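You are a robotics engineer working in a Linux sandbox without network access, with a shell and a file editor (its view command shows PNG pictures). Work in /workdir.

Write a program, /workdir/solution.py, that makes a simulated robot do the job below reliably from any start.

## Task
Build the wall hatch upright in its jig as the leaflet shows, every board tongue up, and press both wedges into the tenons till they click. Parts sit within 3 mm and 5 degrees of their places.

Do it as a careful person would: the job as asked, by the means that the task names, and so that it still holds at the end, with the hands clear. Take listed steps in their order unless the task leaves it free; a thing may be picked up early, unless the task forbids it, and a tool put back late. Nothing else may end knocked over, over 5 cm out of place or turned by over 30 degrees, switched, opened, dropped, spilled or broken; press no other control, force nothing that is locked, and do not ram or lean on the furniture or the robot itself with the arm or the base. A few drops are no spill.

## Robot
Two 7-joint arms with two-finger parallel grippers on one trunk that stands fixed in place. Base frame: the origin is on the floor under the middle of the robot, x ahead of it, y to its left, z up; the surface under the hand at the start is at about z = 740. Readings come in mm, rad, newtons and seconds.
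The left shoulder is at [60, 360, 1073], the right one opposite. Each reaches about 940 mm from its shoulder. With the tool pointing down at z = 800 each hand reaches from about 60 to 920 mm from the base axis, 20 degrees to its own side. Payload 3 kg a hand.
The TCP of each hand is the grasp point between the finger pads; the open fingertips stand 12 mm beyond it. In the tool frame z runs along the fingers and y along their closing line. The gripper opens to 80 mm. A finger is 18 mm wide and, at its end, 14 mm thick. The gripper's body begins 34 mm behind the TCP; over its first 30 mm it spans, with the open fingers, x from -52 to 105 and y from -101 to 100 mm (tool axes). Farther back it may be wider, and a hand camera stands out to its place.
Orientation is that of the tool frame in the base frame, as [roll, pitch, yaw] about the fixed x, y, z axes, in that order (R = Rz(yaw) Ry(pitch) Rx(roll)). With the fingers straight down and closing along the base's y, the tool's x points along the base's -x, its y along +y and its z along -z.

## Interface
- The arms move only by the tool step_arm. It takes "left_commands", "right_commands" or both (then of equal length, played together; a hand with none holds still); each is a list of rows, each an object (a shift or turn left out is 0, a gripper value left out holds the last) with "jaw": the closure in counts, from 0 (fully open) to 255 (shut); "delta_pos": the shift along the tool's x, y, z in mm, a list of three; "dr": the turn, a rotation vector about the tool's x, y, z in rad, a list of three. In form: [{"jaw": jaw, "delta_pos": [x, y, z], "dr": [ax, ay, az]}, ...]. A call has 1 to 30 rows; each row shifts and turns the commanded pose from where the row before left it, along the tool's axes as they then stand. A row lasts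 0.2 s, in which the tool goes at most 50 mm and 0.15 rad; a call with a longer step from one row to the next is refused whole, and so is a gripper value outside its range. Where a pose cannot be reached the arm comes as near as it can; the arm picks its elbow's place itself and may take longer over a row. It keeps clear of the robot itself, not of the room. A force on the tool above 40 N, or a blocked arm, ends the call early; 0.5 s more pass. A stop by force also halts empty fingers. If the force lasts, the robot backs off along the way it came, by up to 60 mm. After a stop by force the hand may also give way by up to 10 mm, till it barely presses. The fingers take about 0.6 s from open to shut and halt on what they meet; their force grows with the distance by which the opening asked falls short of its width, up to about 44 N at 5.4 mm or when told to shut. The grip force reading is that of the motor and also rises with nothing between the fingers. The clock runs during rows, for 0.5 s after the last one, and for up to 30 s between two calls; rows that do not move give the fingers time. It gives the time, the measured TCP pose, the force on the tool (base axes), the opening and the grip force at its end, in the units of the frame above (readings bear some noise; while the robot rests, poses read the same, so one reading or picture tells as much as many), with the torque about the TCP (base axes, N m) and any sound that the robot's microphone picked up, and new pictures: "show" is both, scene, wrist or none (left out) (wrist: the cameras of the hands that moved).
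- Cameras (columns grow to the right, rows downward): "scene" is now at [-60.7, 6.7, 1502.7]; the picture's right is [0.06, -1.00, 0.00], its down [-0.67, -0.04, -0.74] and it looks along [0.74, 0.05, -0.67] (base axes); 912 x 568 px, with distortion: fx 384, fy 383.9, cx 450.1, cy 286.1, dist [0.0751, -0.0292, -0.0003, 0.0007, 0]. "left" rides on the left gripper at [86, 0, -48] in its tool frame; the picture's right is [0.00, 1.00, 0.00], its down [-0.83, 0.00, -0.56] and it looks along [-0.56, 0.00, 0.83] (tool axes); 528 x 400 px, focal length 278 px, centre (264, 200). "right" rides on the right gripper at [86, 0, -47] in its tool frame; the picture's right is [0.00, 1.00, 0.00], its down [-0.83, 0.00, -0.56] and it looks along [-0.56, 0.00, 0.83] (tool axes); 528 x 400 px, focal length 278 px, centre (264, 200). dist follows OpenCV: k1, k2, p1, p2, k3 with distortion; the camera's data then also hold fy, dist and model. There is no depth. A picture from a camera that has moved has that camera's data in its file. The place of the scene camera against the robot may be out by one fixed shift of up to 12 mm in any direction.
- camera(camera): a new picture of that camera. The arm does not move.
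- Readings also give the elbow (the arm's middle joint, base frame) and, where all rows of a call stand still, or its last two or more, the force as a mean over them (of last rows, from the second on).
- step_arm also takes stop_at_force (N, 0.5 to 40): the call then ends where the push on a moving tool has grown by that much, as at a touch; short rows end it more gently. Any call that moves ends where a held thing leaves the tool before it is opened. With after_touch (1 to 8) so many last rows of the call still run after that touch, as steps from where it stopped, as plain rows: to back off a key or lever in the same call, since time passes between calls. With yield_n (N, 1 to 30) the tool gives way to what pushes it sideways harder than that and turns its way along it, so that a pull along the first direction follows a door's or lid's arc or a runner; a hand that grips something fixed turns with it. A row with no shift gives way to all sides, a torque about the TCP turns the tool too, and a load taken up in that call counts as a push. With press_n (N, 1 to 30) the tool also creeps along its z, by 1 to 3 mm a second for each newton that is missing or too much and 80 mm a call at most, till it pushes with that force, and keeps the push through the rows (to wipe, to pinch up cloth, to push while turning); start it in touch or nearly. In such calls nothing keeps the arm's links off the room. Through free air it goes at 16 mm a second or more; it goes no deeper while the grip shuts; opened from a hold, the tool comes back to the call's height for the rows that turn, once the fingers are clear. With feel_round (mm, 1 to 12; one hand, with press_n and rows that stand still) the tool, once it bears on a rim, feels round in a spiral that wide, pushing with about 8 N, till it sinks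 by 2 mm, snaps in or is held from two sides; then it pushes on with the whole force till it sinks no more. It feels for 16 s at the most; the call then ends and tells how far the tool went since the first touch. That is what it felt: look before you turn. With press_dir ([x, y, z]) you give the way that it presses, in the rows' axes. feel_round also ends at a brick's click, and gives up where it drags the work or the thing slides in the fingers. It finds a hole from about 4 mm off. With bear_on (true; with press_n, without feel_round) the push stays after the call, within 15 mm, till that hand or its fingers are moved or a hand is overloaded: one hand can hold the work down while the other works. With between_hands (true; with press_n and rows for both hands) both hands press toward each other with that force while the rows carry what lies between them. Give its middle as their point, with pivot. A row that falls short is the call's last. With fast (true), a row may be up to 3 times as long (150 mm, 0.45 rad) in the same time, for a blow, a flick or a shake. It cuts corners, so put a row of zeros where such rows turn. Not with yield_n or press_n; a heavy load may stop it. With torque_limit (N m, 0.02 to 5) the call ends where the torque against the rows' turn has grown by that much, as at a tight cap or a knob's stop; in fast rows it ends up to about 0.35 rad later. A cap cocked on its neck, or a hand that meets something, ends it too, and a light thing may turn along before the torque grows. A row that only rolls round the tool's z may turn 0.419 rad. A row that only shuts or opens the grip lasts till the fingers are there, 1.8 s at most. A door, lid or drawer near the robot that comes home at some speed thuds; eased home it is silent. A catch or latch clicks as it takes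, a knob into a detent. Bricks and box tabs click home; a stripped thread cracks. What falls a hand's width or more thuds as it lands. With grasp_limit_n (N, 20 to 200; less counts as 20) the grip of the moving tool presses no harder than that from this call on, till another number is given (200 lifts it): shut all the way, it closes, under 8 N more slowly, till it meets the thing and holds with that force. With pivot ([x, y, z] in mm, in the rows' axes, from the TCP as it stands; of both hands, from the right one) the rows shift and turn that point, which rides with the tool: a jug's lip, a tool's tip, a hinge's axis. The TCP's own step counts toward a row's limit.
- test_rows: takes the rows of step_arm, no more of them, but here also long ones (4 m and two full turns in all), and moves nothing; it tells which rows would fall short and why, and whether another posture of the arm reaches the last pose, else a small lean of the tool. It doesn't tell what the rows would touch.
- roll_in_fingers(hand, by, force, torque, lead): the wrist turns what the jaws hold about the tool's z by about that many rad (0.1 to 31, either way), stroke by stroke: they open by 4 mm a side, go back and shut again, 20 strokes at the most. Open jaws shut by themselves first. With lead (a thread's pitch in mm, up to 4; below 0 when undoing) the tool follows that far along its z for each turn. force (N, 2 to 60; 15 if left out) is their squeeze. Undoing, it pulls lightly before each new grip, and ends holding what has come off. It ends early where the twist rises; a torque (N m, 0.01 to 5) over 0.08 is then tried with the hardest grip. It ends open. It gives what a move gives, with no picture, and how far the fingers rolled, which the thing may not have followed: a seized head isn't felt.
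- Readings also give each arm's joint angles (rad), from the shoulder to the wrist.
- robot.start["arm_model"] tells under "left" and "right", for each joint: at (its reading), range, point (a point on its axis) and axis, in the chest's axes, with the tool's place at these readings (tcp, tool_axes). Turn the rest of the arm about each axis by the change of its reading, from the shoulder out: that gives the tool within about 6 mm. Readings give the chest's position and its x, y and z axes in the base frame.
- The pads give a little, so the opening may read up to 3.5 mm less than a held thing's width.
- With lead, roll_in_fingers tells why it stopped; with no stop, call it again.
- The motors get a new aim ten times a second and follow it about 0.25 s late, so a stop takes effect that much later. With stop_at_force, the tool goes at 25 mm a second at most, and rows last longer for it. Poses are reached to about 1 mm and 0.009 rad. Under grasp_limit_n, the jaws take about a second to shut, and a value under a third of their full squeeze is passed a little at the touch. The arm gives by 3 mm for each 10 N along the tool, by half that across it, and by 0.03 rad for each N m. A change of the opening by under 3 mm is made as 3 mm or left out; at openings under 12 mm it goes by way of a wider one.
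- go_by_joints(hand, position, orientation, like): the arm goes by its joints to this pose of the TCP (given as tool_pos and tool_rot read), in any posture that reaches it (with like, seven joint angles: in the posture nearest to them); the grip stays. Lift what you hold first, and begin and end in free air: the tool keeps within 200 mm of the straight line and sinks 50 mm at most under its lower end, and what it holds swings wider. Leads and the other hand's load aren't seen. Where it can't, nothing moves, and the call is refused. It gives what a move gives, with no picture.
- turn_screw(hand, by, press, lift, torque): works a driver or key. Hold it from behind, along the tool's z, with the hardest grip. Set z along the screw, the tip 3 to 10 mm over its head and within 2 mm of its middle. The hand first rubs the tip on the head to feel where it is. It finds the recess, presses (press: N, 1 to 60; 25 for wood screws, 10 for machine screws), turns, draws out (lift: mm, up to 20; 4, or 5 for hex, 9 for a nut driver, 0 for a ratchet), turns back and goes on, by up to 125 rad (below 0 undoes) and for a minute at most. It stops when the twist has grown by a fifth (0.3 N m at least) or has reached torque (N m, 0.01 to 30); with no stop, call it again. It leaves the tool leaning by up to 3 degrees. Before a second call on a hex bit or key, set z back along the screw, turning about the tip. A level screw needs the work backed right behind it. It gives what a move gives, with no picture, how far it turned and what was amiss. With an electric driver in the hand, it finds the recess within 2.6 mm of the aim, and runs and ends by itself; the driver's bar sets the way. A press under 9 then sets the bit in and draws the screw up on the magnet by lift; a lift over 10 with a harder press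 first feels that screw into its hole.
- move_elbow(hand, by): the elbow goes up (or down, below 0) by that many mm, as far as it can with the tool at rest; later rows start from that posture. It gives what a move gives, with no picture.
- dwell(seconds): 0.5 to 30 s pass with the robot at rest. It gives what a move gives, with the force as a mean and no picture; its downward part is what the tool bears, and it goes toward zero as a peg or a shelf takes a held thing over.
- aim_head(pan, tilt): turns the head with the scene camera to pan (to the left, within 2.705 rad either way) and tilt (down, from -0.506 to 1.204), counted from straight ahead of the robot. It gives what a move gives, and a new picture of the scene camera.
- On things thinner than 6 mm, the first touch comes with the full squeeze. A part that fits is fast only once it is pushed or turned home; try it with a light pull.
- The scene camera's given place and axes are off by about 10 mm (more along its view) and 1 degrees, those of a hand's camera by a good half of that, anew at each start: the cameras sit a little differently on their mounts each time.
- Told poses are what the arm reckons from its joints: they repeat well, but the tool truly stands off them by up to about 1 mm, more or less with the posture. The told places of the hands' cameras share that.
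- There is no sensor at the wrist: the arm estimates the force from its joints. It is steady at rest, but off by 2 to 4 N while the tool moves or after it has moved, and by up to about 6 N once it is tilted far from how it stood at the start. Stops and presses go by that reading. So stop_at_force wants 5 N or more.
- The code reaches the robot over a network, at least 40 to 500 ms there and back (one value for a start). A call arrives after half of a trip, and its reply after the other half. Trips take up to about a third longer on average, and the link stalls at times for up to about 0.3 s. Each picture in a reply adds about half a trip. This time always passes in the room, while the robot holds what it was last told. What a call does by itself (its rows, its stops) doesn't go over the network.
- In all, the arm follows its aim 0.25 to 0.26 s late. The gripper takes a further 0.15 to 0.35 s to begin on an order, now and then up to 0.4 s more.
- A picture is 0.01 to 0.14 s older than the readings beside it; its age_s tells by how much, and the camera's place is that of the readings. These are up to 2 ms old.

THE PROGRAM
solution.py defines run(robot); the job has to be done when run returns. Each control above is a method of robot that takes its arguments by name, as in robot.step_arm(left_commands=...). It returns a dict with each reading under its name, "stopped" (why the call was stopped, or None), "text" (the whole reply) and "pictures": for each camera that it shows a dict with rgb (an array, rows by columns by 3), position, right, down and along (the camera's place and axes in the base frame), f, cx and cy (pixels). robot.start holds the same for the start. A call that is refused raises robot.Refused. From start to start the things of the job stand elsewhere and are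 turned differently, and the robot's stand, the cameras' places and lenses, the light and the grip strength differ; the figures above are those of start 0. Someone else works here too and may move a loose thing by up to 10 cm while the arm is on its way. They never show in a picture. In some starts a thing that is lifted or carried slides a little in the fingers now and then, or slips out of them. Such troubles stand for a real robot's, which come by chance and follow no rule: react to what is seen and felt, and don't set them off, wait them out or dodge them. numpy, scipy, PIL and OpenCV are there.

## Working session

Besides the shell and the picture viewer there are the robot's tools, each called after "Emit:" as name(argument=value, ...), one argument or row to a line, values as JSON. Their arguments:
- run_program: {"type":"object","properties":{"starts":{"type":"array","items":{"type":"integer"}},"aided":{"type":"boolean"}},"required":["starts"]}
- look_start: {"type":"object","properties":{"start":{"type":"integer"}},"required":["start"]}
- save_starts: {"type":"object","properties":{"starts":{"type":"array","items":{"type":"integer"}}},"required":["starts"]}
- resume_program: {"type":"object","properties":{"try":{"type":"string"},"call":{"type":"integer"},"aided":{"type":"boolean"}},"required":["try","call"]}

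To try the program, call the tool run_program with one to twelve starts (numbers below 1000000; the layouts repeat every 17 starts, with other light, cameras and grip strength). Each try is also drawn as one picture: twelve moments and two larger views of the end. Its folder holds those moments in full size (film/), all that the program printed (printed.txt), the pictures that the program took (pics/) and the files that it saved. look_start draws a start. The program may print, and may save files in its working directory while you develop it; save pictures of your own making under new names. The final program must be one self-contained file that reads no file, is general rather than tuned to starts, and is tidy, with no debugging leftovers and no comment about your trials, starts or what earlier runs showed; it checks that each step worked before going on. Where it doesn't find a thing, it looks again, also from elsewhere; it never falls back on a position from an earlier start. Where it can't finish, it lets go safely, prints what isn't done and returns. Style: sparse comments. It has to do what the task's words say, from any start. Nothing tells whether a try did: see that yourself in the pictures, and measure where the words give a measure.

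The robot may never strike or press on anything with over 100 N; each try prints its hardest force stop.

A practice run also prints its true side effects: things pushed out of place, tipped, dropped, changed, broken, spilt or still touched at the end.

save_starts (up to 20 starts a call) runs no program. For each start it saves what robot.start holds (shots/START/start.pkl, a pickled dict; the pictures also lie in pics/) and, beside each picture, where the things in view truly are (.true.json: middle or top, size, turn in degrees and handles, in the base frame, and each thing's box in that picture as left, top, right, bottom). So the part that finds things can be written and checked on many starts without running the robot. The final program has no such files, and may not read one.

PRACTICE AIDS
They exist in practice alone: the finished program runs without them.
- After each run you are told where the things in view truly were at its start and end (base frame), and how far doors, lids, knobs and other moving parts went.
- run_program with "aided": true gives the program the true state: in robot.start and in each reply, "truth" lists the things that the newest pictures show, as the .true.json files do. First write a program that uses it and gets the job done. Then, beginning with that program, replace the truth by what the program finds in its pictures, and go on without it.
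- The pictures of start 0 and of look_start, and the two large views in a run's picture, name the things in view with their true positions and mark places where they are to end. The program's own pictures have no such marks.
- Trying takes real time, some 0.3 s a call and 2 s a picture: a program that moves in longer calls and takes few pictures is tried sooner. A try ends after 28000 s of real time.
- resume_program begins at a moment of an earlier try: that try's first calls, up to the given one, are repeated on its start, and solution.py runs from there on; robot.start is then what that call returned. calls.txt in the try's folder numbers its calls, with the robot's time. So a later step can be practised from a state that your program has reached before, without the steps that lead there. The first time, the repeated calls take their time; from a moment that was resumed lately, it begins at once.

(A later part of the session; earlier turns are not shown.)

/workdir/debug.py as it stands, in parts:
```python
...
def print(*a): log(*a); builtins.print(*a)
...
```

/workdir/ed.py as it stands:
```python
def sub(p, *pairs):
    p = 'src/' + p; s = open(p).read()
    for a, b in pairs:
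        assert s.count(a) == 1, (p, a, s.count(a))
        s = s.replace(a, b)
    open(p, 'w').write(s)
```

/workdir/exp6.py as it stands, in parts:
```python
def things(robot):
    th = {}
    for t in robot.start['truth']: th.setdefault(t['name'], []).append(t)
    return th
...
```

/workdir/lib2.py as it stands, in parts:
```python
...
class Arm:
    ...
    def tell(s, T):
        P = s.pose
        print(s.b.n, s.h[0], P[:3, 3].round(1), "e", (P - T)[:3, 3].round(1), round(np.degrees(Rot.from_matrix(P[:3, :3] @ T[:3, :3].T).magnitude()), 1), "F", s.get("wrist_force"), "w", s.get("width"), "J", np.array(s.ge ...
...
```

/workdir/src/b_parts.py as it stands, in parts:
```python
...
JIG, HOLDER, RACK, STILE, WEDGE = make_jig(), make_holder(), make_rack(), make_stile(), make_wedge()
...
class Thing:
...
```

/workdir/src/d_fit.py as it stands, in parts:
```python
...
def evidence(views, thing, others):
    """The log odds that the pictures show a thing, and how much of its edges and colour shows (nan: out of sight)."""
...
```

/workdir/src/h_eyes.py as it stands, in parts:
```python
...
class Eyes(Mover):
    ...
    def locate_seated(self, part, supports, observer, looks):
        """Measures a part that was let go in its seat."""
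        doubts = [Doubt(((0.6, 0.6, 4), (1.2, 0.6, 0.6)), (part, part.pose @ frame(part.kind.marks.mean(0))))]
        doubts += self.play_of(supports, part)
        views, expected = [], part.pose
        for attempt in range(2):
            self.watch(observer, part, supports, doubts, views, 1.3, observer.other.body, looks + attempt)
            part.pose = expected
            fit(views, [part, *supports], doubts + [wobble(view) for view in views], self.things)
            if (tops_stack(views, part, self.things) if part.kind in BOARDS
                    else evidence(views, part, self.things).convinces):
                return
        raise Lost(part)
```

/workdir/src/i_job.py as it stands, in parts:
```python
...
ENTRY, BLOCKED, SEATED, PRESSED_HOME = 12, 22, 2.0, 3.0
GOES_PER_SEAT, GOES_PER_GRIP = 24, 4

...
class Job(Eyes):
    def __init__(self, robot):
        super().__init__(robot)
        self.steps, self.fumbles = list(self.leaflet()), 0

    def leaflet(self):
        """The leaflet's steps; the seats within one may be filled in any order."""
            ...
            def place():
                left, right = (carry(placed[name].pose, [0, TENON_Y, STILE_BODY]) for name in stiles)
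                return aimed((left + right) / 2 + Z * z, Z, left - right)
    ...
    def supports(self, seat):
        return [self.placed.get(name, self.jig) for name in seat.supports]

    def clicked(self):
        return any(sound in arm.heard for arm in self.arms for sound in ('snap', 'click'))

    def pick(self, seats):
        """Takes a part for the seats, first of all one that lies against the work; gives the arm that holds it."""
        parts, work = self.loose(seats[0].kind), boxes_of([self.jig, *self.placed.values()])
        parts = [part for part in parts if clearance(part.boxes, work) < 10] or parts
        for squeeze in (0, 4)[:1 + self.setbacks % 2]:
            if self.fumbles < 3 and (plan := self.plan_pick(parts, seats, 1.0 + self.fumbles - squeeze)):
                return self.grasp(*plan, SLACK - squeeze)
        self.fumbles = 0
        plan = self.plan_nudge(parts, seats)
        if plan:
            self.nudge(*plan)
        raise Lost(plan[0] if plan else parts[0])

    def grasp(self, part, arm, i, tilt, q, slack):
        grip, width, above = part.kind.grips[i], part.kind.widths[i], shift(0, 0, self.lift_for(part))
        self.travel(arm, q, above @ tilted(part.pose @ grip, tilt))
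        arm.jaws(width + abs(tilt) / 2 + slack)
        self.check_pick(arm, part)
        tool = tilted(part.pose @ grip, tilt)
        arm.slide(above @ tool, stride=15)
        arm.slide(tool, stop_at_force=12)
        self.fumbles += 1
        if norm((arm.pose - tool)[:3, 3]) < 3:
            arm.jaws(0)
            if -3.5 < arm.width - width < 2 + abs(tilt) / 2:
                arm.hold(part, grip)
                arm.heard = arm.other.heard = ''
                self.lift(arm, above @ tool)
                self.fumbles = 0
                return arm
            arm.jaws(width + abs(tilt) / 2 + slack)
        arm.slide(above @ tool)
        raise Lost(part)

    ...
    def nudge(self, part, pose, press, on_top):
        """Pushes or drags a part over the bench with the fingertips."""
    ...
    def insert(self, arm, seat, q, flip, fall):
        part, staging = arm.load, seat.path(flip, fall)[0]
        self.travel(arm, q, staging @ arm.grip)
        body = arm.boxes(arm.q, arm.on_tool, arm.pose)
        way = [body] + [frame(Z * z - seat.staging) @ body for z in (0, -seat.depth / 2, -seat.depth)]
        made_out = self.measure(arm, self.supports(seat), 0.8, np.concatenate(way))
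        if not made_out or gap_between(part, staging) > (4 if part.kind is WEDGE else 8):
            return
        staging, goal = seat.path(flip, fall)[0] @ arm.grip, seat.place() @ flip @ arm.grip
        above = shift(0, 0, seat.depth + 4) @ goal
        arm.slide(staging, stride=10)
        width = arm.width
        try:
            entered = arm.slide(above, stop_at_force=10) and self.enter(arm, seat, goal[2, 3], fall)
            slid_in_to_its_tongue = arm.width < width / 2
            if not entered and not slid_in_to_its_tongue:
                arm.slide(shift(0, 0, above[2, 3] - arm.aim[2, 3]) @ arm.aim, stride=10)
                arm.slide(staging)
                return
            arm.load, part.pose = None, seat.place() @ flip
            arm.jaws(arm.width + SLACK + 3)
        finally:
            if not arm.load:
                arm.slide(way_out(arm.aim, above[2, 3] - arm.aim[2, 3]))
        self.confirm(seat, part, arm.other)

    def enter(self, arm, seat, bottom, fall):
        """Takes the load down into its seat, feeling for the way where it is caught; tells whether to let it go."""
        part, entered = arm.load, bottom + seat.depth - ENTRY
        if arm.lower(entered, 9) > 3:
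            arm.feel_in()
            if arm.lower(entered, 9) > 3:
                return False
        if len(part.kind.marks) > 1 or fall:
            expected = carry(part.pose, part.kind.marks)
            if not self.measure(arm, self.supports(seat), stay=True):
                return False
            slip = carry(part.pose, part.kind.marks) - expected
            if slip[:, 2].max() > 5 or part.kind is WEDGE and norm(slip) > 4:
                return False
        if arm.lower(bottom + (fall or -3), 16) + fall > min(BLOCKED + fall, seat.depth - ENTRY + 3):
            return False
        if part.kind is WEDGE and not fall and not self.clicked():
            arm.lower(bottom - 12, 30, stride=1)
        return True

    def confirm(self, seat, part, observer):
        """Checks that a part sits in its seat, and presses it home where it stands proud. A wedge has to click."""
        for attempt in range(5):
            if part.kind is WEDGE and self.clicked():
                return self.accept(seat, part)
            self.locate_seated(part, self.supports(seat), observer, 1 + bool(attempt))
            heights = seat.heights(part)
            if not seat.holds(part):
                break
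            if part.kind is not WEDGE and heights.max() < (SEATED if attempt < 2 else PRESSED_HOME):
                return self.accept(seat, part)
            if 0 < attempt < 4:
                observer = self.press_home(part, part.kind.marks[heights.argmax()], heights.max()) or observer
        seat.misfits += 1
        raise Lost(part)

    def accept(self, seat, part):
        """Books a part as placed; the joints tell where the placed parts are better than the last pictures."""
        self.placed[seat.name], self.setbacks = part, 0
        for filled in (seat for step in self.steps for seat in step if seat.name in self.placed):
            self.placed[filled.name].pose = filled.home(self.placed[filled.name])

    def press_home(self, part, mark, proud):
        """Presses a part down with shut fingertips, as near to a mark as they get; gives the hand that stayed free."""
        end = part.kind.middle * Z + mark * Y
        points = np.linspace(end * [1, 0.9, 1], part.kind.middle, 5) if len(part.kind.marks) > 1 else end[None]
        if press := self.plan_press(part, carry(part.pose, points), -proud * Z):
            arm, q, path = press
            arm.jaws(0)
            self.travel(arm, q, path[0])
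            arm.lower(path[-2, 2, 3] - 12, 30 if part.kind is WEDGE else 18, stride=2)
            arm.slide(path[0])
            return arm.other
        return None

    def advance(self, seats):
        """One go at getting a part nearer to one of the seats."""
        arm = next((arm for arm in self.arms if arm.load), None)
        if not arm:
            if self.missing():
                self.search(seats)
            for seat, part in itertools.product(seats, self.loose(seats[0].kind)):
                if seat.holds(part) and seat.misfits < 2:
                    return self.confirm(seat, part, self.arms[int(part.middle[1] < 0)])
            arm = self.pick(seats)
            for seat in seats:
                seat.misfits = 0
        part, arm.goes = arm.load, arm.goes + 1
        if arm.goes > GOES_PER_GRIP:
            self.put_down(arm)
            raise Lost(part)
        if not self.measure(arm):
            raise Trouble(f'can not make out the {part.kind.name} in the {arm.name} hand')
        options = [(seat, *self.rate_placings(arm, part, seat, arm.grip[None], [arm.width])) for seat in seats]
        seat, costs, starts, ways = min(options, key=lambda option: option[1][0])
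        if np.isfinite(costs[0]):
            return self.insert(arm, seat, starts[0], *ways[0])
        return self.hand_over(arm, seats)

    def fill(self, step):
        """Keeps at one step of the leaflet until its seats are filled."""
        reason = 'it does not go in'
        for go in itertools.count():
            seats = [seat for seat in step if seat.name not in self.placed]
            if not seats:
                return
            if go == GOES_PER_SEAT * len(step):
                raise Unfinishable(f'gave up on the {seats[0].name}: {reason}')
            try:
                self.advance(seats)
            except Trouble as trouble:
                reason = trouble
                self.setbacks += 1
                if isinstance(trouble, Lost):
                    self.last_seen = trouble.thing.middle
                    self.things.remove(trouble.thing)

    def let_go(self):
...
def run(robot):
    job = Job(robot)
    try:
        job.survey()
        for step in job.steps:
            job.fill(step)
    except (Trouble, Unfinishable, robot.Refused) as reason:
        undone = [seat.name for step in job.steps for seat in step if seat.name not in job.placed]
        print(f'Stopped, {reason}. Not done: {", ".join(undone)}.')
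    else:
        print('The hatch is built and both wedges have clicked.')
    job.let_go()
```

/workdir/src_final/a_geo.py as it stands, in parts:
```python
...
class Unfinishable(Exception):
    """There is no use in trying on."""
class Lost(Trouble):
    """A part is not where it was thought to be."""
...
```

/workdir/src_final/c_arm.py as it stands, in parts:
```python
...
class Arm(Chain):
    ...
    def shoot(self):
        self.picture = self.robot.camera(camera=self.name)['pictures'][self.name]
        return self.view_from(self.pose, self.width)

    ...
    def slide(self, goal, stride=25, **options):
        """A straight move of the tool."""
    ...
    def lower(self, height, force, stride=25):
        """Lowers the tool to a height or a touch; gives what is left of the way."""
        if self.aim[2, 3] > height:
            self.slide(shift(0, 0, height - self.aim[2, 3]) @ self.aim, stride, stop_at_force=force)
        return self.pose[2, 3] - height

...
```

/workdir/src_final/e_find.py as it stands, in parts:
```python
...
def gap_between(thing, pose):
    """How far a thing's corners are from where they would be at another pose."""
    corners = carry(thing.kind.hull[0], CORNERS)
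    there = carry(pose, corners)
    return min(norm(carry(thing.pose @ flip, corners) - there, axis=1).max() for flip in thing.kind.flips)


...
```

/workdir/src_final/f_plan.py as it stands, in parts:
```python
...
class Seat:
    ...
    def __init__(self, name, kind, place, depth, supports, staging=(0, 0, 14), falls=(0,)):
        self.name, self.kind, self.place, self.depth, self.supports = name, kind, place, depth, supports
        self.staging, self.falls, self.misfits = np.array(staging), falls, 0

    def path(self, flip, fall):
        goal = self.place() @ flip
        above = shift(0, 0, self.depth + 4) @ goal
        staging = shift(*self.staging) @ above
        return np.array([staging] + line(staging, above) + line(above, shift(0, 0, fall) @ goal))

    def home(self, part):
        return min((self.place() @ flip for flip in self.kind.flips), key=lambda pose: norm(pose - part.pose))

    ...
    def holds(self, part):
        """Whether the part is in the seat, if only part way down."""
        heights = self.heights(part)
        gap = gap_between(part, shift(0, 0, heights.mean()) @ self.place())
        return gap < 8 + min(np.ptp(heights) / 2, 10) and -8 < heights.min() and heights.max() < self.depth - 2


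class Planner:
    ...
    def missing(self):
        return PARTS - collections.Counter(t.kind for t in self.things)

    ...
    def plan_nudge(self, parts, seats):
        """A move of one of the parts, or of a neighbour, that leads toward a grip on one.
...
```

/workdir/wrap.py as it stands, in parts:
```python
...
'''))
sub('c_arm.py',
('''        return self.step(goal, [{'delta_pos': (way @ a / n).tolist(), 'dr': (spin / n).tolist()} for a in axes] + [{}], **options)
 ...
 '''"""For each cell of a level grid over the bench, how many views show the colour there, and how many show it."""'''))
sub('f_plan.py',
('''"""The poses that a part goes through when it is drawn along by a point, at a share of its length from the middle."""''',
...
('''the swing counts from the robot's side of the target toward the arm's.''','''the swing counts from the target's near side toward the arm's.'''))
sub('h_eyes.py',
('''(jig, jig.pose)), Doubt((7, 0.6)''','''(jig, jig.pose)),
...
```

```bash
cd /workdir && grep -h -A8 "^> [0-9]* press_home" runs/0[23]*/log.txt | grep "^= .*lower" | awk '{print $(NF-3), int($NF)}' | sort | uniq -c; cat mkresume.py resume.py; python - <<'E'
from ed import sub
sub('c_arm.py',
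("""        self.picture = self.robot.camera(camera=self.name)['pictures'][self.name]
""","""        reply = self.robot.camera(camera=self.name)
        self.picture, self.heard = reply['pictures'][self.name], self.heard + str(reply.get('heard', ''))
"""))
sub('f_plan.py',("self.staging, self.falls, self.misfits = np.array(staging), falls, 0","self.staging, self.falls, self.checks = np.array(staging), falls, 0"))
sub('h_eyes.py',
('''        """Measures a part that was let go in its seat."""
''','''        """Measures a part that was let go in its seat; tells whether it was made out, which a wedge need not be."""
'''),
("""                    else evidence(views, part, self.things).convinces):
                return
        raise Lost(part)
""","""                    else evidence(views, part, self.things).convinces):
                return True
        if part.kind is not WEDGE or evidence(views, part, self.things).refutes:
            raise Lost(part)
        part.pose = expected
        return False
"""))
sub('i_job.py',
("GOES_PER_SEAT, GOES_PER_GRIP = 24, 4","GOES_PER_SEAT, GOES_PER_GRIP, CHECKS_PER_GRIP, DEAD_ENDS = 24, 4, 2, 4"),
("""        self.steps, self.fumbles = list(self.leaflet()), 0
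""","""        self.steps, self.silent_wedges = list(self.leaflet()), []
        self.fumbles = self.dead_ends = 0
"""),
("""        return any(sound in arm.heard for arm in self.arms for sound in ('snap', 'click'))
""","""        return any(sound in arm.heard for arm in self.arms for sound in ('snap', 'click'))

    def listen_anew(self):
        for arm in self.arms:
            arm.heard = ''
"""),
("""        plan = self.plan_nudge(parts, seats)
        if plan:
            self.nudge(*plan)
        raise Lost(plan[0] if plan else parts[0])
""","""        if plan := self.plan_nudge(parts, seats):
            self.nudge(*plan)
            raise Lost(plan[0])
        self.dead_ends += 1
        if self.dead_ends == DEAD_ENDS:
            raise Unfinishable(f'the {parts[0].kind.name} is out of reach')
        raise Lost(parts[0])
"""),
("                arm.heard = arm.other.heard = ''\n","                self.listen_anew()\n"),
("""                arm.slide(staging)
                return
""","""                arm.slide(staging)
                if self.clicked() and WEDGE in self.missing():  # the missing wedge was in this tenon
                    self.things.append(Thing(WEDGE, seat.place()))
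                    self.accept(seat, self.things[-1])
                return
"""),
("""        if len(part.kind.marks) > 1 or fall:
""","""        if part.kind is WEDGE and self.clicked():
            return True
        if len(part.kind.marks) > 1 or fall:
"""),
("""        for attempt in range(5):
            if part.kind is WEDGE and self.clicked():
                return self.accept(seat, part)
            self.locate_seated(part, self.supports(seat), observer, 1 + bool(attempt))
            heights = seat.heights(part)
            if not seat.holds(part):
                break
""","""        seat.checks += 1
        for attempt in range(5):
            if part.kind is WEDGE and self.clicked():
                return self.accept(seat, part)
            made_out = self.locate_seated(part, self.supports(seat), observer, 1 + bool(attempt))
            heights = seat.heights(part)
            if not seat.holds(part):
                raise Lost(part)
"""),
("""        seat.misfits += 1
        raise Lost(part)
""","""        if seat.checks < CHECKS_PER_GRIP or not made_out or heights.max() >= SEATED:
            raise Lost(part)
        self.silent_wedges.append(seat.name)  # pulling it out again could lift the hatch
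        return self.accept(seat, part)
"""),
("""        self.placed[seat.name], self.setbacks = part, 0
""","""        self.placed[seat.name], self.setbacks, self.dead_ends = part, 0, 0
        self.listen_anew()
"""),
("""            arm.lower(path[-2, 2, 3] - 12, 30 if part.kind is WEDGE else 18, stride=2)
            arm.slide(path[0])
            return arm.other
""","""            met = arm.lower(path[-2, 2, 3] - 12, 30 if part.kind is WEDGE else 18, stride=2) > 3
            arm.slide(path[0])
            if not met and not self.clicked():
                raise Lost(part)
            return arm.other
"""),
("if seat.holds(part) and seat.misfits < 2:","if seat.holds(part) and seat.checks < CHECKS_PER_GRIP:"),
("                seat.misfits = 0\n","                seat.checks = 0\n"),
("""    def fill(self, step):
""","""    def forget(self, part, seats):
        \"\"\"Gives up a part's place. A wedge lost at a tenon is first taken to be in it, which a press will tell.\"\"\"
        self.last_seen = part.middle
        for seat in seats:
            if part.kind is seat.kind is WEDGE and seat.checks < CHECKS_PER_GRIP and gap_between(part, seat.place()) < 50:
                part.pose = seat.home(part)
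                return
        self.things.remove(part)

    def fill(self, step):
"""),
("""                    self.last_seen = trouble.thing.middle
                    self.things.remove(trouble.thing)
""","""                    self.forget(trouble.thing, seats)
"""),
("""        print('The hatch is built and both wedges have clicked.')
""","""        if job.silent_wedges:
            print(f'The hatch is built. Not done: no click from the {" or the ".join(job.silent_wedges)}.')
        else:
            print('The hatch is built and both wedges have clicked.')
"""))
E
./build.sh final; awk 'length>120{print FILENAME": "FNR}' src/*.py; grep -n misfits src/*.py *.py | grep -v solution
```

```text
      1 1037.5 10
      1 18 30
      2 18 33
      6 18 34
     10 30 10
     65 30 11
     16 30 12
      1 830.3 12
      1 866.6 10
#!/usr/bin/env python
# mkresume.py RUN CALL: writes resume.py, which restores the job as it was at that camera call
import sys,pickle,glob,zlib,base64,re,numpy as np
run,n=sys.argv[1],int(sys.argv[2]); start=int(re.search(r'start(\d+)',run)[1])
d=pickle.load(open(glob.glob(f'runs/{run}/{n:03d}_*.pkl')[0],'rb')); d.pop('picture'); d.pop('truth')
s=pickle.load(open(f'shots/{start}/start.pkl','rb'))
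for p in s['pictures'].values(): p['rgb']=np.zeros_like(p['rgb'])
blob=base64.b64encode(zlib.compress(pickle.dumps((s,d)))).decode()
open('resume.py','w').write(f'''
import zlib, base64
START, STATE = pickle.loads(zlib.decompress(base64.b64decode("{blob}")))
_spy_init = Spy.__init__
def spy_init(s, robot): _spy_init(s, robot); s.start = START; D.calls = {n}
Spy.__init__ = spy_init
def survey(J):
    d = STATE; names = {{k.name: k for k in [JIG, HOLDER, RACK, *PARTS]}}
    J.things = [Thing(names[n], p) for n, p in d['things']]; J.jig = J.things[0]; J.searching = False
    J.last_seen = np.array(d['arms'][d['cam']]['pose'][:3, 3] * [1, 1, 0] + [100, 0, 750])
    for k in ('front', 'table', 'unexplored', 'sides'): setattr(J, k, d[k])
    J.placed.update({{n: J.things[i] for n, i in d['placed'].items()}})
    reply = J.robot.dwell(seconds=0.5)
    for a in J.arms:
        s = d['arms'][a.name]; a.read(reply); a.aim, a.mount, a.bench_tint = a.pose, s['mount'], s['tint']
        if s['load'] is not None: a.hold(J.things[s['load']], inv(J.things[s['load']].pose) @ a.pose)
Job.survey = survey
''')
clock=None
for l in open(f'runs/{run}/log.txt'):
    w=l.split()
    if len(w)>2 and w[0].isdigit() and w[1]!='views':
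        if w[1]!='shot': clock,k=float(w[1]),int(w[0])
        if int(w[0])==n: break
rows=[l.split() for l in open(f'runs/{run}/calls.txt')]
i=min(range(len(rows)),key=lambda i:abs(float(rows[i][1])-clock)+(rows[i][3]=='camera'))
print('resume at',rows[i+n-k])

import zlib, base64
START, STATE = pickle.loads(zlib.decompress(base64.b64decode("eJzt2XmUXGWdMOBOJx2SgBpwdPAzQrMMEyEJvYQsKNwiUQpo07IEDGAIvVR3ddPparqrSaKEJJAQIsWYhIsKgoCIsiiDA2ZYlGpgBgQCg8IQOYhfyAgR0Cw6bCJkbm2hQ9YzZ8zBc57nj65777v93t9936q61fMHXbHf0LK8ueHIzB496VRXV6I5rM8MSidmp8NpT5eXlTV1pJrOObKyakzVsI5ES3pGOpXqmNGV6jmy8sxx1bVjakdVVk84Ysy46KWqduKYidP71epOpaNao2vHVI+tHlU5OuqiqiZ6jc5rJxTrzepu60nPaEl1NyWiqlGNUZWlP5t76j63d3uFs9qa08kjK8dHAxcutLR1tia6Sx1WjakuXG5PtXWmKxs6WzsSPfmuanKRRMU14/MvVbn4x0ycWAyzemzutKpmXK6wtroUbKKjMTUral49fnwujNqacWMmRhVrx4/LBdTd1prcIj1jJ44bc0TUYU3VhDHVufwcMWHMEVvUKyQol5+a9/KTOy3V2mF6Sh1tOz/FDvolqHDl/RmqKl7fKkXVE8fng6rJ3bzotDZ6qRlTm09YVe2EfIaq81msrRpfGq+UonHVuSmPrh07MRdQde3ECbml0ZRM9KQro+y0pdtSnYVRch3U5LIzvjYXdqFKw+x8EGdW51rnE1M1tjCvUfmJ5k+rS3Md1X/y0dXp04clEw3NlV0NnaMq020d6UJ2xuaDHT/2iOlhpiK/rMN4WVHmQ1ss7nB6ODIeu+jQlpx4rLU2Lx5bGlwZuSrRv3p0E/PV+4ZW/tu3b/yvqfHs2Y1Tfrnx5r9EV/7ftfed9/M7E5nh71/s+Ralwbc+SGT27Lf4d1q532YI47FT3soHmdl7qx0RxoO7r+xf2P+m50cJHnnuwCdfPHtSPOg7Zsn4uoduigf35i4csyQebCoWZTM/HFJ9yMtz4sGG9gveeu7AX8SDp88YEV37x1Ik+VVQyGFLZSHYWLqzmMwr5hej/vCWO6ZQf96QQv2+9oGlnH9tG/VLSY8NLUa3OemxofvdddKri/ZPZPbeag/tNJF79d9TO79H/fZYv7zvs/VG67fQ9tl6uxUzH6X7B+u/E88+8ezHFx9Wvld0C3Lr6ZQ347Hy1x74+pdHvh4Pbkj/NJfyKPPRDZj99Lvx4KmoxhtPPLs5mH6pr8+sjDwe7+t9sngPrniuuHw/vOVOLARQXBpRJMWD2NJ/Ky2w97Zlrm6++oZiPrJHjlvz6ojJo99LTL64dHVzvS2Kt05rqV4iim7L3VuI7sYFgw9+/vBPxoO1q4Yd1XXDqkRmSFdbU7q3Owop9+lV0dOU6EzkD4dsnlfm4529M7vmjJnRlOpOjJnZ25Fua+jubpgTZvaa0Z1oSnX2pLt7m9Lh5dE7Qr5mmNmjs7lQ5fKwrmxROHlAY7g4PDkcWTegbuCiMFmTqWhOz+lK5JqUt0wIl1xSKB2YGfDZsL6+/oRNkfyfurJ02Lhk8r75Wc2v73s8dzdWDo/lz2d/MxZGxZmK/F0Lk9XJsbnRkuP6j3V01Lrljd82XP/M94L1Ez4f735rfbaUr3zrQc2pWZ07aLxy3SMPTvrRi9mO2V+5cdTkq7Otn2tLbVi0NlsYuqEj1dm6g9afPPz5gwcvWBv0ll815JPf+U4w7tajv3Tmj18stB7QEq342afk92imvGl2dHb+AYX1X940Jzo794XiWUvubPZJhbNBzdFm3MaYFYUxR37uz394tW/iHcG1nx319FUvXZNtqDm16tCba7MP33PXZYM3HBtsMf2KmanmREeYGdzd0NzWEB1UNLQmZvRE73L3ru24dPIVCzIDu1sbtx5tyoTyKUsH1g1cHCY/kynvre5/E8/f1k2cNH/F35cBAAAAAAAAAAAAAAAAAAAAAAAAAAAAAAAAAAAAAAAAAAAAAAAAAAAAAAAAAAAAAAAAAAAAAAAAAAAAAAAAAAAAAAAAAAAAAAAAAAAAAAAAAAAAAAAAAAAAAAAAAAAAAAAAAAAAAAAAAAAAAAAAAAAAAAAAAAAAAAAAAAAAAAAAAAAAAAA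AAAAAAAAAAAAAAAAAAAAAAAAAAAAAAAAAAAAAAAAAAAAAAAAAAAAAAAAAAAAAAAAAAAAAAAAAAAAAAAAAAAAAAAAAAAAAAAAAAAAAAAAAAAAAAAAAAAAAAAAAAAAAAAAAAAAAAAAAAAAAAAAAAAAAAAAAAAAAAAAAAAAAAAAAAAAAAAAAAAAAAAAAAAAAAAAAAAAAAAAAAAAAAAAAAAAAAAAAAAAAAAAAAAAAAAAAAAAAAAAAAAAAAAAAAAAAAAAAAAAAAAAAAAAAAAAAAAAAAAAAAAAAAAAAAAAAAAAAAAAAAAAAAAAAAAAAAAAAAAAAAAAAAAAAAAAAAAAAAAAAAAAAAAAAAAAAAAAAAAAAAAAAAAAAAAAAAAAAAAAAAAAAAAAAAAAAAAAAAAAAAAAAAAAAAAAAAAAAAAAAAAAAAAAAAAAAAAAAAAAAAAAAAAAAAAAAAAAAAAAAAAAAAAAAAAAAAAAAAAAAAAAAAAAAAAAAAAAAAAAAAAAAAAAAAAAAAAAAAAAAAAAAAAAAAAAAAAAAAAAAAAAAAAAAAAAAAAAAAAAAAAAAAAAAAAAAAAAAAAAAAAAAAAAAAAAAAAAAAAAAAAAAAAAAAAAAAAAAAAAAAAAAAAAAAAAAAAAAAAAAAAAAAAAAAAAAAAAAAAAAAAAAAAAAAAAAAAAAAAAAAAAAAAAAAAAAAAAAAAAAAAAAAAAAAAAAAAAAAAAAAAAAAAAAAAAAAAAAAAAAAAAAAAAAAAAAAAAAAAAAAAAAAAAAAAAAAAAAAAAAAAAAAAAAAAAAAAAAAAAAAAAAAAAAAAAAAAAAAAAAAAAAAAAAAAAAAAAAAAAAAAAAAAAAAAAAAAAAAAAAAAAAAAAAAAAAAAAAAAAAAAAAAAAAAAAAAAAAAAAAAAAAAAAAAAAAAAAAAAAAAAAAAAAAAAAAAAAAAAAAAAAAAAAAAAAAAAAAAAAAAAAAAAAAAAAAAAAAAAAAAAAAAAAAAAAAAAAAAAAAAAAAAAAAAAAAAAAAAAAAAAAAAAAAAAAAAAAAAAAAAAAAAAAAAAAAAAAAAAAAAAAAAAAAAAAAAAAAAAAAAAAAAAAAAAAAAAAAAAAAAAAAAAAAAAAAAAAAAAAAAAAAAAAAAAAAAAAAAAAAAAAAAAAAAAAAAAAAAAAAAAAAAAAAAAAAAAAAAAAAAAAAAAAAAAAAAAAAAAAAAAAAAAAAAAAAAAAAAAAAAAAAAAAAAAAAAAAAAAAAAAAAAAAAAAAAAAAAAAAAAAAAAAAAAAAAAAAAAAAAAAAAAAAAAAAAAAAAAAAAAAAAAAAAAAAAAAAAAAAAAAAAAAAAAAAAAAAAAAAAAAAAAAAAAAAAAAAAAAAAAAAAAAAAAAAAAAAAAAAAAAAAAAAAAAAAAAAAAAAAAAAAAAAAAAAAAAAAAAAAAAAAAAAAAAAAAAAAAAAAAAAAAAAAAAAAAAAAAAAAAAAAAAAAAAAAAAAAAAAAAAAAAAAAAAAAAAAAAAAAAAAAAAAAAAAAAAAAAAAAAAAAAAAAAAAAAAAAAAAAAAAAAAAAAAAAAAAAAAAAAAAAAAAAAAAAAAAAAAAAAAAAAAAAAAAAAAAAAAAAAAAAAAAAAAAAAAAAAAAAAAAAAAAAAAAAAAAAAAAAAAAAAAAAAAAAAAAAAAAAAAAAAAAAAAAAAAAAAAAAAAAAAAAAAAAAAAAAAAAAAAAAAAAAAAAAAAAAAAAAAAAAAAAAAAAAAAAAAAAAAAAAAAAAAAAAAAAAAAAAAAAAAAAAAAAAAAAAAAAAAAAAAAAAAAAAAAAAAAAAAAAAAAAAAAAAAAAAAAAAAAAAAAAAAAC73xWNAwoHYTps7M1UdLe1JtPh3HBkZkhXqqct3ZbqDJPVybF1ZYvC5LjF4cnhyLoBdQOjk6OXTN63NufWObHHV0ZGtPe15By3LJbrrNTX9luPnjzi1TXjTggKAWwIHr7nrssGbzgtyLce1JyataOhg4d+/ZOF579SapRddP6Td5z+2guFxhUNHanO1h20LtUutD42KPaWzbVOTovHzj0rP5VMedPsMB7rmp+PMDqbE521FeKNBmlNzOgJ48GKxYeV73X8PcmWrcabsnTAlOHldQMXh8mZSyaV3Tp0999gAAAAAAAAAAAAAAAAAAAAAAAAAAAAAAAAAAAAAAAAAAAAAAAAAAAAAAAAAAAAAAAAAAAAAAAAAAAAAAAAAAAAAAAAAAAAAAAAAAAAAAAAAAAAAAAAAAAAAAAAAAAAAAAAAAAAAAAAAAAAAAAAAAAAAAAAAAAAAAAAAAAAAAAAAAAAAAAAAAAAAAAAAAAAAAAAAAAAAAAAAAAAAAAAAAAAAAAAAAAAAAAAAAAAAAAAAAAAAAAAAAAAAAAAAAAAAAAAAAAAAAAAAAAAAAA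AAAAAAAAAAAAAAAAAAAAAAAAAAAAAAAAAAAAAAAAAAAAAAAAAAAAAAAAAAAAAAAAAAAAAAAAAAAAAAAAAAAAAAAAAAAAAAAAAAAAAAAAAAAAAAAAAAAAAAAAAAAAAAAAAAAAAAAAAAAAAAAAAAAAAAAAAAAAAAAAAAAAAAAAAAAAAAAAAAAAAAAAAAAAAAAAAAAAAAAAAAAAAAAAAAAAAAAAAAAAAAAAAAAAAAAAAAAAAAAAAAAAAAAAAAAAAAAAAAAAAAAAAAAAAAAAAAAAAAAAAAAAAAAAAAAAAAAAAAAAAAAAAAAAAAAAAAAAAAAAAAAAAAAAAAAAAAAAAAAAAAAAAAAAAAAAAAAAAAAAAAAAAAAAAAAAAAAAAAAAAAAAAAAAAAAAAAAAAAAAAAAAAAAAAAAAAAAAAAAAAAAAAAAAAAAAAAAAAAAAAAAAAAAAAAAAAAAAAAAAAAAAAAAAAAAAAAAAAAAAAAAAAAAAAAAAAAAAAAAAAAAAAAAAAAAAAAAAAAAAAAAAAAAAAAAAAAAAAAAAAAAAAAOCv7oqGAYWDMB029mYGdSRa0uHccGRmSFeqpy3dluoMk9XJsXVli8LkuMXhyeHIugF1A6OTo5dM3vfxlZHZ82MtOce2xvIdvbs0lusrU9Hd1ppM76D18sfmHZedOzNbGH9D0FBzatWhN9cG+daDmlOzdjR05rlkWWrBK8Ftv5px3hf3awnSP/nY24+te6HQuKKhI9XZuoPWpdrHnfiXfXtWNQbF3rK51slp8di5Z+WnlClvmh3GY13z8xFGZ3Ois7ZCvNEgrYkZPWE8uGt445Rfbrwl2bLVeFOWDpgyvLxu4OIwOXPJpLJbh+7eewsAAAAAAAAAAAAAAAAAAAAAAAAAAAAAAAAAAAAAAAAAAAAAAAAAAAAAAAAAAAAAAAAAAAAAAAAAAAAAAAAAAAAAAAAAAAAAAAAAAAAAAAAAAAAAAAAAAAAAAAAAAAAAAAAAAAAAAAAAAAAAAAAAAAAAAAAAAAAAAAAAAAAAAAAAAAAAAAAAAAAAAAAAAAAAAAAAAAAAAAAAAAAAAAAAAAAAAAAAAAAAAAAAAAAAAAAAAAAAAAAAAAAAAAAAAAAAAAAAAAAAAAAAAAAAAAAAAAAAAAAAAAAAAAAAAAAAAAAAAAAAAAAAAAAAAAAAAAAAAAAAAAAAAAAAAAAAAAAAAAAAAAAAAAAAAAAAAAAAAAAAAAAAAAAAAAAAAAAAAAAAAAAAAAAAAAAAAAAAAAAAAAAAAAAAAAAAAAAAAAAAAAAAAAAAAAAAAAAAAAAAAAAAAAAAAAAAAAAAAAAAAAAAAAAAAAAAAAAAAAAAAAAAAAAAAAAAAAAAAAAAAAAAAAAAAAAAAAAAAAAAAAAAAAAAAAAAAAAAAAAAAAAAAAAAAAAAAAAAAAAAAAAAAAAAAAAAAAAAAAAAAAAAAAAAAAAAAAAAAAAAAAAAAAAAAAAAAAAAAAAAAAAAAAAAAAAAAAAAAAAAAAAAAAAAAAAAAAAAAAAAAAAAAAAAAAAAAAAAAAAAAAAAAAAAAAAAAAAAAAAAAAAAAAAAAAAAAAAAAAAAAAAAAAAAAAAAAAAAAAAAAAAAAAAAAAAAAAAAAAAAAAAAAAAAAAAAAAAAAAAAAAAAAAAAAAAAAAAAAAAAAAAAAAAAAAAAAAAA7BZXVFQWDsJ02Njbmxna0D1zxsxUc6IjnBuOTF4Z/cmUN6TD6eHIePDIr1ZdM6y1MR70TRiyaGj26nhw735rJp/2jZfiwaZfPzf+katejmczR62bvW+wPB5s6Pjv/Q8YPSsePF3/vZvun/poIlPR3dDZmsh1leutb/BL+1y0dNKz8VjxIJG7mn37xsS8FVcuigfFg8T26wb3PLHuI5+948V4bEjdhfOuv+4/dlA3u6Zz8i1z7r0tqvvuUSPuL1tbqPuhMcu/eODcgfFY2TXL//XdIf+ciKLsSrV1pktRxuoL6YnHzptfOChlLrErxdMeasmJikv1er7Vr7jloNqceCx97pWRq+Kx7o35g0Lx/GXFq+03Fw8Sff1a76T4olErI4/HY62x4tgn3pEfLprkoIbZbT2lOZZCfu8gu6HfJIJHfjTpwUfWrYwH60+/48nzF67Yco7Z7I/P/NLRt46LB1f+7uhJZ6xrimfX33fez++cOK3Q+qlpaz6ROOzpeLBu3mPLj/z0w/Hspef2/tMB3zil0Prld7+87Bf1n40HT+aXS008WH19w2/fSLxbbP3zuukrmzZGrTu/edkX//9n4tlpl6d/2n7BnwvFiS98a8bg18N4cMK4Na+OmDw6WnbF0BKZwT0dbc2J/CyXFCQyA9NNXWEhO4cW70wpO32xKwupzwxNp1IdMxpmJzZnqJSPeLYtcdhTDzZ8dPP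IhUlsvrq5XjGeQnEpytLV9/Kb6E125/bZg4VERxNsPuNT8ewTUa1RN34l2mjPP7P6CxXL47Hy18qWr3z9vnhww1dPOGhi3++jocbOnlT1lzejFF11xaQRgyYnkv/+wd5ZySfev6f6dryntl3cN6q2sGn6ZnUUF3hPYaUXW68sXO3rfaS4K9L5O91SKJ5TKp55YnFXJD9a2BW7UjxvaKHPvvbSfj717OKdTK7a7nYK+m+n7CMHfffqWVedE22ns49ZMr7u4fdtpycG7Ztb4fHsTcMbp/xy4y1RvX3ya79Q/HTU9MTb/xhtiKjw5rfXxrPXffTmQ6tOrSncuJd/0xbt1kej7TRtzlHPzos24+q3hp5zd+aCQuunYrk341Oj1gt/8uuHgr/bvHEKxadtGHzZXfc8HA+O3GqhJlf320fJNYVsDCneqLa/FLM2ulg9+dv375xgytzscdE7QDwoDlKId/PVzfWO3MWAent7cx9OA5saZobRR0tbazIdZgank22drfl9mxnY3tYaJquTY+vKFoXJcYvDk8ORdQPqBtUNujhMfiZT3jIhXHJJ4erAZFBfX3/Cpkj+T11Z9Gm4ZPL8Uw+9+PVNm9YHbe/cuuiM60ZmS3dq6Df/+J+fXnhJrHg9KNUrlV93d3hs94PrNtcv2ZS3Pkhees3r9y9YHHt/+ZY2BLkP5YvDzLDGVEN3c2V3Q9M525tQ+8cGlJVFER/1xwf3ejcaYcOwNz76py+dtjmiF3+z5s4Lh10SK17PluqVyh86Opy3rLKnb3uRdD6//if/esguR7zXrERza6IymepoTnTvLOYffCTcO5eV7y//U899L9Rvztq46aPvOOPbC2PF60GpXqn8hm88e/zBb/9uu1m+7ewf/+KdA3c55g/1dKTS6URzZT7bOwv6tuWLcrc8e8E+k/JLoNRdaWnMXVVYMvUH/uW1XL1S+fztLI3rvn5ePuhPPffV1+/f+7JdDboin+idBXv/3ve8fnXU+cafZVZc/05nEH7y26efdOqFwTN/eKfq5usXxuaPaey79+Zzs9+/9MSJn924Prjph/PmXnrjbUH9pzqnX3vS+Nhjvzqt+6BnFmTDb//DHz5zy23Zs4a9ffnbG9YH//Kj+38w8bRdzXB7TRTNTiL91afrlv3+hfXBz66JjXjj3+/IXn3OgmeuXfvd7OG/f+nARTctjB1w6s2n/3H4ncEnVg/OblyzPnj0H4/Ya+W0a4O7E5f9aNKqiX2pvpcOuvS664MR99bcN/AT12fPfnZYx/LX1wcV6f0aaup3ff22dqdS5yVye66tY2fZnfmdl9fd+YknszM/+sBTC99cl61Zkxn+kVMbgzsPbT968PQlsdr4XS8kN6wLvja3aczhf/9k9rzJFzx8yJrvZz/2syeePaf1/Fht0LPgK6nvB/UndKzOfOvC7JDfLtr3sTfWBwvLw9u/dPCux5xOdbb27mLMH5B3toqedFvHTpfvG3cX9tDDDb9a2H+v/dOYqT9796JLYg8dkt+D2W8e37PFXtu4Yvw+cx44c6tgSntt9Nvfev3+ZZfsYrDtJ+18+RYjDWb25CPdHMnCTUvXTY3S2jGh8G5RjHTzTFYNPfm5i4/6ct//TaSZYV0NHYkPwPvYruf27J3nthhpcPDBk7a5ZA96ubBki5FunskuRfrjJX8rkf7ia38rkW68dBcjjR66W7pT0UN38vDoqa2poaOhO7x8l76jTS58A628KBZeHNWK3k/yj3xbz7p8UWnOw/MtVs/vK77GcjFkKtINjdEbUfu8qE77hdGfyUPyb2UHLC72PKy3MzG7qyPVnWjOfbvcSV4L8+va9vxXL3vf9eO3PO9a3Pf+JvlYXpgXK73uSl7/miGeuHC3hTi/Ydtd3X75jkOsWrDbQiw7ZTshhjsOsfL8D3yIq3s/8CHGUh/4EPsaP/Ahlh3/NxDiVu3+WiGWfhV8vzeX7zikvsbdFmLZdkIs28n7Yiy120Lsa9l2V0N2EuLq3t0W4vzthDh8JyFWnr/bQoxtJ8R9d/oBuNtC/N9/jfjAh9i19bPs/ybERGZwV0dDU/TlMfej5Z6NqXQ6NbPwpF63R2ZYR6IlXVl4Fq4bktkz/2tm6XxoZo/C73/VYd2w0nFNWLdn6bg2rNurdDw2rPtQ6fiIsG5gb2ZQQ/fMnvyog3Kj5I8GnLuNr8h7bP6KPGHFn955evbLrwSrbug6atiqtcEtG385pXH4Tdlvde5zUd+jbwffWf+Dh+rGb8qedc/xe5Uf9lrw4dH/cs36H6zJ5r9KD+pK9ez0kf7Wn/+ur/e4H2ZvXHrjitvufir43OG37P/h5nXBVbnf1z+1KFb2ztqPXzZ1Xvbtur2nPta1LvvMY2dOu/mepwrlzx7T9+aCnqbYn9Y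HG9aeclbzpouCGztrf3ztiB8G+V/6j961n88yFbPamtPJMB475a38z/qZipmp3txjyI5jX7F0+AkbVszPhqv33bgx+Ur2v44Z8dT0vddkz/jDi3OHfebUWF/9/QPujh6CvnfhsbdsHHBBtqOsu+fwf+7MXnXRh7+fvb0v+8bZy8rD/U/K3vLwt5/tjdpdf0H2vrFtrwSL/uGwQ6ou+3zfLsU+KN22zUijB538g9PYnf24PWT+wN6j5v/nQ0cVuutINTSH9b3te0ZzjJZIe3n5th4e+62RA27vTi77w0+zBz331gXtP/1d8PuT7tpv0avXB8e98JW/uy3+WnD48wcPXnDFq0F94/BpE+/8Y/Dlrz/w2sgvr8pH3z50m71vkeWrR+49ddHtL2b/fPtBx940dW2w/IGPh6effFfhEfRzS2LrDjh72ItrXgiqa35aOXTqc8HPz/zqb35/30uFFTC4py8z9tGfHbj8N8HS6htWPPqpF4Lyc2dNOX3KS9l8+X27tkLah5fn/sdTXB7te+886mWHfOG6inFfCZYf/NSx10dr496e02cM3GdN9vMTR5x7yhVTY5+/rmrktdHaePrYr//o6KqpwX+vnfvI0wsvCn7x3eQnm/Z8M7hm3iGPPz99brZ8U/obX4jatb266bcNyVeCeycecPfanxy7S2ujfd9txpl7BN6/PBflkLJlw46K7XF7/ta3HxRdq+/t7b04HPM/R3W1mA==")))
_spy_init = Spy.__init__
def spy_init(s, robot): _spy_init(s, robot); s.start = START; D.calls = 831
Spy.__init__ = spy_init
def survey(J):
    d = STATE; names = {k.name: k for k in [JIG, HOLDER, RACK, *PARTS]}
    J.things = [Thing(names[n], p) for n, p in d['things']]; J.jig = J.things[0]; J.searching = False
    J.last_seen = np.array(d['arms'][d['cam']]['pose'][:3, 3] * [1, 1, 0] + [100, 0, 750])
    for k in ('front', 'table', 'unexplored', 'sides'): setattr(J, k, d[k])
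    J.placed.update({n: J.things[i] for n, i in d['placed'].items()})
    reply = J.robot.dwell(seconds=0.5)
    for a in J.arms:
        s = d['arms'][a.name]; a.read(reply); a.aim, a.mount, a.bench_tint = a.pose, s['mount'], s['tint']
        if s['load'] is not None: a.hold(J.things[s['load']], inv(J.things[s['load']].pose) @ a.pose)
Job.survey = survey
src/i_job.py: 267
```

```bash
cd /workdir; ls; cat build.sh; wc -l src/*; sed -n 240,300p src/i_job.py
```

```text
K0.pkl
__pycache__
ana.py
ba.pkl
ba1.py
ba2.py
ba3.py
build.sh
data.py
debug.py
ed.py
ev.py
ev_pick.pkl
exp1.py
exp10.py
exp11.py
exp12.py
exp2.py
exp3.py
exp4.py
exp5.py
exp6.py
exp7.py
exp8.py
exp9.py
fake.py
fits.pkl
fo.py
kin.py
lc.py
lc.sh
lg.sh
lib0.py
lib1.py
lib2.py
meas.py
mem.txt
mkresume.py
mont.py
mounts.pkl
mounts2.pkl
off.py
pics
resume.py
rp.py
runs
sh.py
shots
show.py
simik.py
solution.py
solution_16of16.py.bak
src
src_bak1
src_bak2
src_bak3
src_bak4
src_bak5
src_bak6
src_bak7
src_bak8
src_bak9
src_final
start0
stub.py
t1.py
t10.py
t11.py
t12.py
t13.py
t14.py
t15.py
t16.py
t2.py
t20.py
t21.py
t22.py
t23.py
t24.py
t25.py
t26.py
t27.py
t3.py
t30.py
t31.py
t32.py
t33.py
t34.py
t35.py
t36.py
t37.py
t38.py
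t39.py
t4.py
t40.py
t41.py
t42.py
t43.py
t44.py
t45.py
t46.py
t47.py
t48.py
t49.py
t5.py
t50.py
t51.py
t52.py
t53.py
t54.py
t55.py
t56.py
t6.py
t7.py
t8.py
t9.py
tints.pkl
tools.py
torture.py
torture2.py
torture3.py
tracks.pkl
v
wp.py
wrap.py
#!/bin/bash
# build.sh [extra files]: development build; build.sh final: the program alone
cd /workdir
if [ "$1" = final ]; then cat src/[a-z]_*.py > solution.py; else cat src/[a-z]_*.py debug.py "$@" > solution.py; fi
python -m py_compile solution.py; python -m pyflakes solution.py 2>/dev/null | head
   125 src/a_geo.py
   215 src/b_parts.py
   200 src/c_arm.py
   249 src/d_fit.py
   253 src/e_find.py
   379 src/f_plan.py
    58 src/g_move.py
   283 src/h_eyes.py
   314 src/i_job.py
  2076 total
        """One go at getting a part nearer to one of the seats."""
        arm = next((arm for arm in self.arms if arm.load), None)
        if not arm:
            if self.missing():
                self.search(seats)
            for seat, part in itertools.product(seats, self.loose(seats[0].kind)):
                if seat.holds(part) and seat.checks < CHECKS_PER_GRIP:
                    return self.confirm(seat, part, self.arms[int(part.middle[1] < 0)])
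            arm = self.pick(seats)
            for seat in seats:
                seat.checks = 0
        part, arm.goes = arm.load, arm.goes + 1
        if arm.goes > GOES_PER_GRIP:
            self.put_down(arm)
            raise Lost(part)
        if not self.measure(arm):
            raise Trouble(f'can not make out the {part.kind.name} in the {arm.name} hand')
        options = [(seat, *self.rate_placings(arm, part, seat, arm.grip[None], [arm.width])) for seat in seats]
        seat, costs, starts, ways = min(options, key=lambda option: option[1][0])
        if np.isfinite(costs[0]):
            return self.insert(arm, seat, starts[0], *ways[0])
        return self.hand_over(arm, seats)

    def forget(self, part, seats):
        """Gives up a part's place. A wedge lost at a tenon is first taken to be in it, which a press will tell."""
        self.last_seen = part.middle
        for seat in seats:
            if part.kind is seat.kind is WEDGE and seat.checks < CHECKS_PER_GRIP and gap_between(part, seat.place()) < 50:
                part.pose = seat.home(part)
                return
        self.things.remove(part)

    def fill(self, step):
        """Keeps at one step of the leaflet until its seats are filled."""
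        reason = 'it does not go in'
        for go in itertools.count():
            seats = [seat for seat in step if seat.name not in self.placed]
            if not seats:
                return
            if go == GOES_PER_SEAT * len(step):
                raise Unfinishable(f'gave up on the {seats[0].name}: {reason}')
            try:
                self.advance(seats)
            except Trouble as trouble:
                reason = trouble
                self.setbacks += 1
                if isinstance(trouble, Lost):
                    self.forget(trouble.thing, seats)

    def let_go(self):
        """Puts down what the hands still hold and takes them clear."""
        for arm in self.arms:
            with contextlib.suppress(Trouble):
                if arm.load:
                    self.put_down(arm)
        for arm in self.arms:
            with contextlib.suppress(Trouble):
                self.park(arm)


def run(robot):
```

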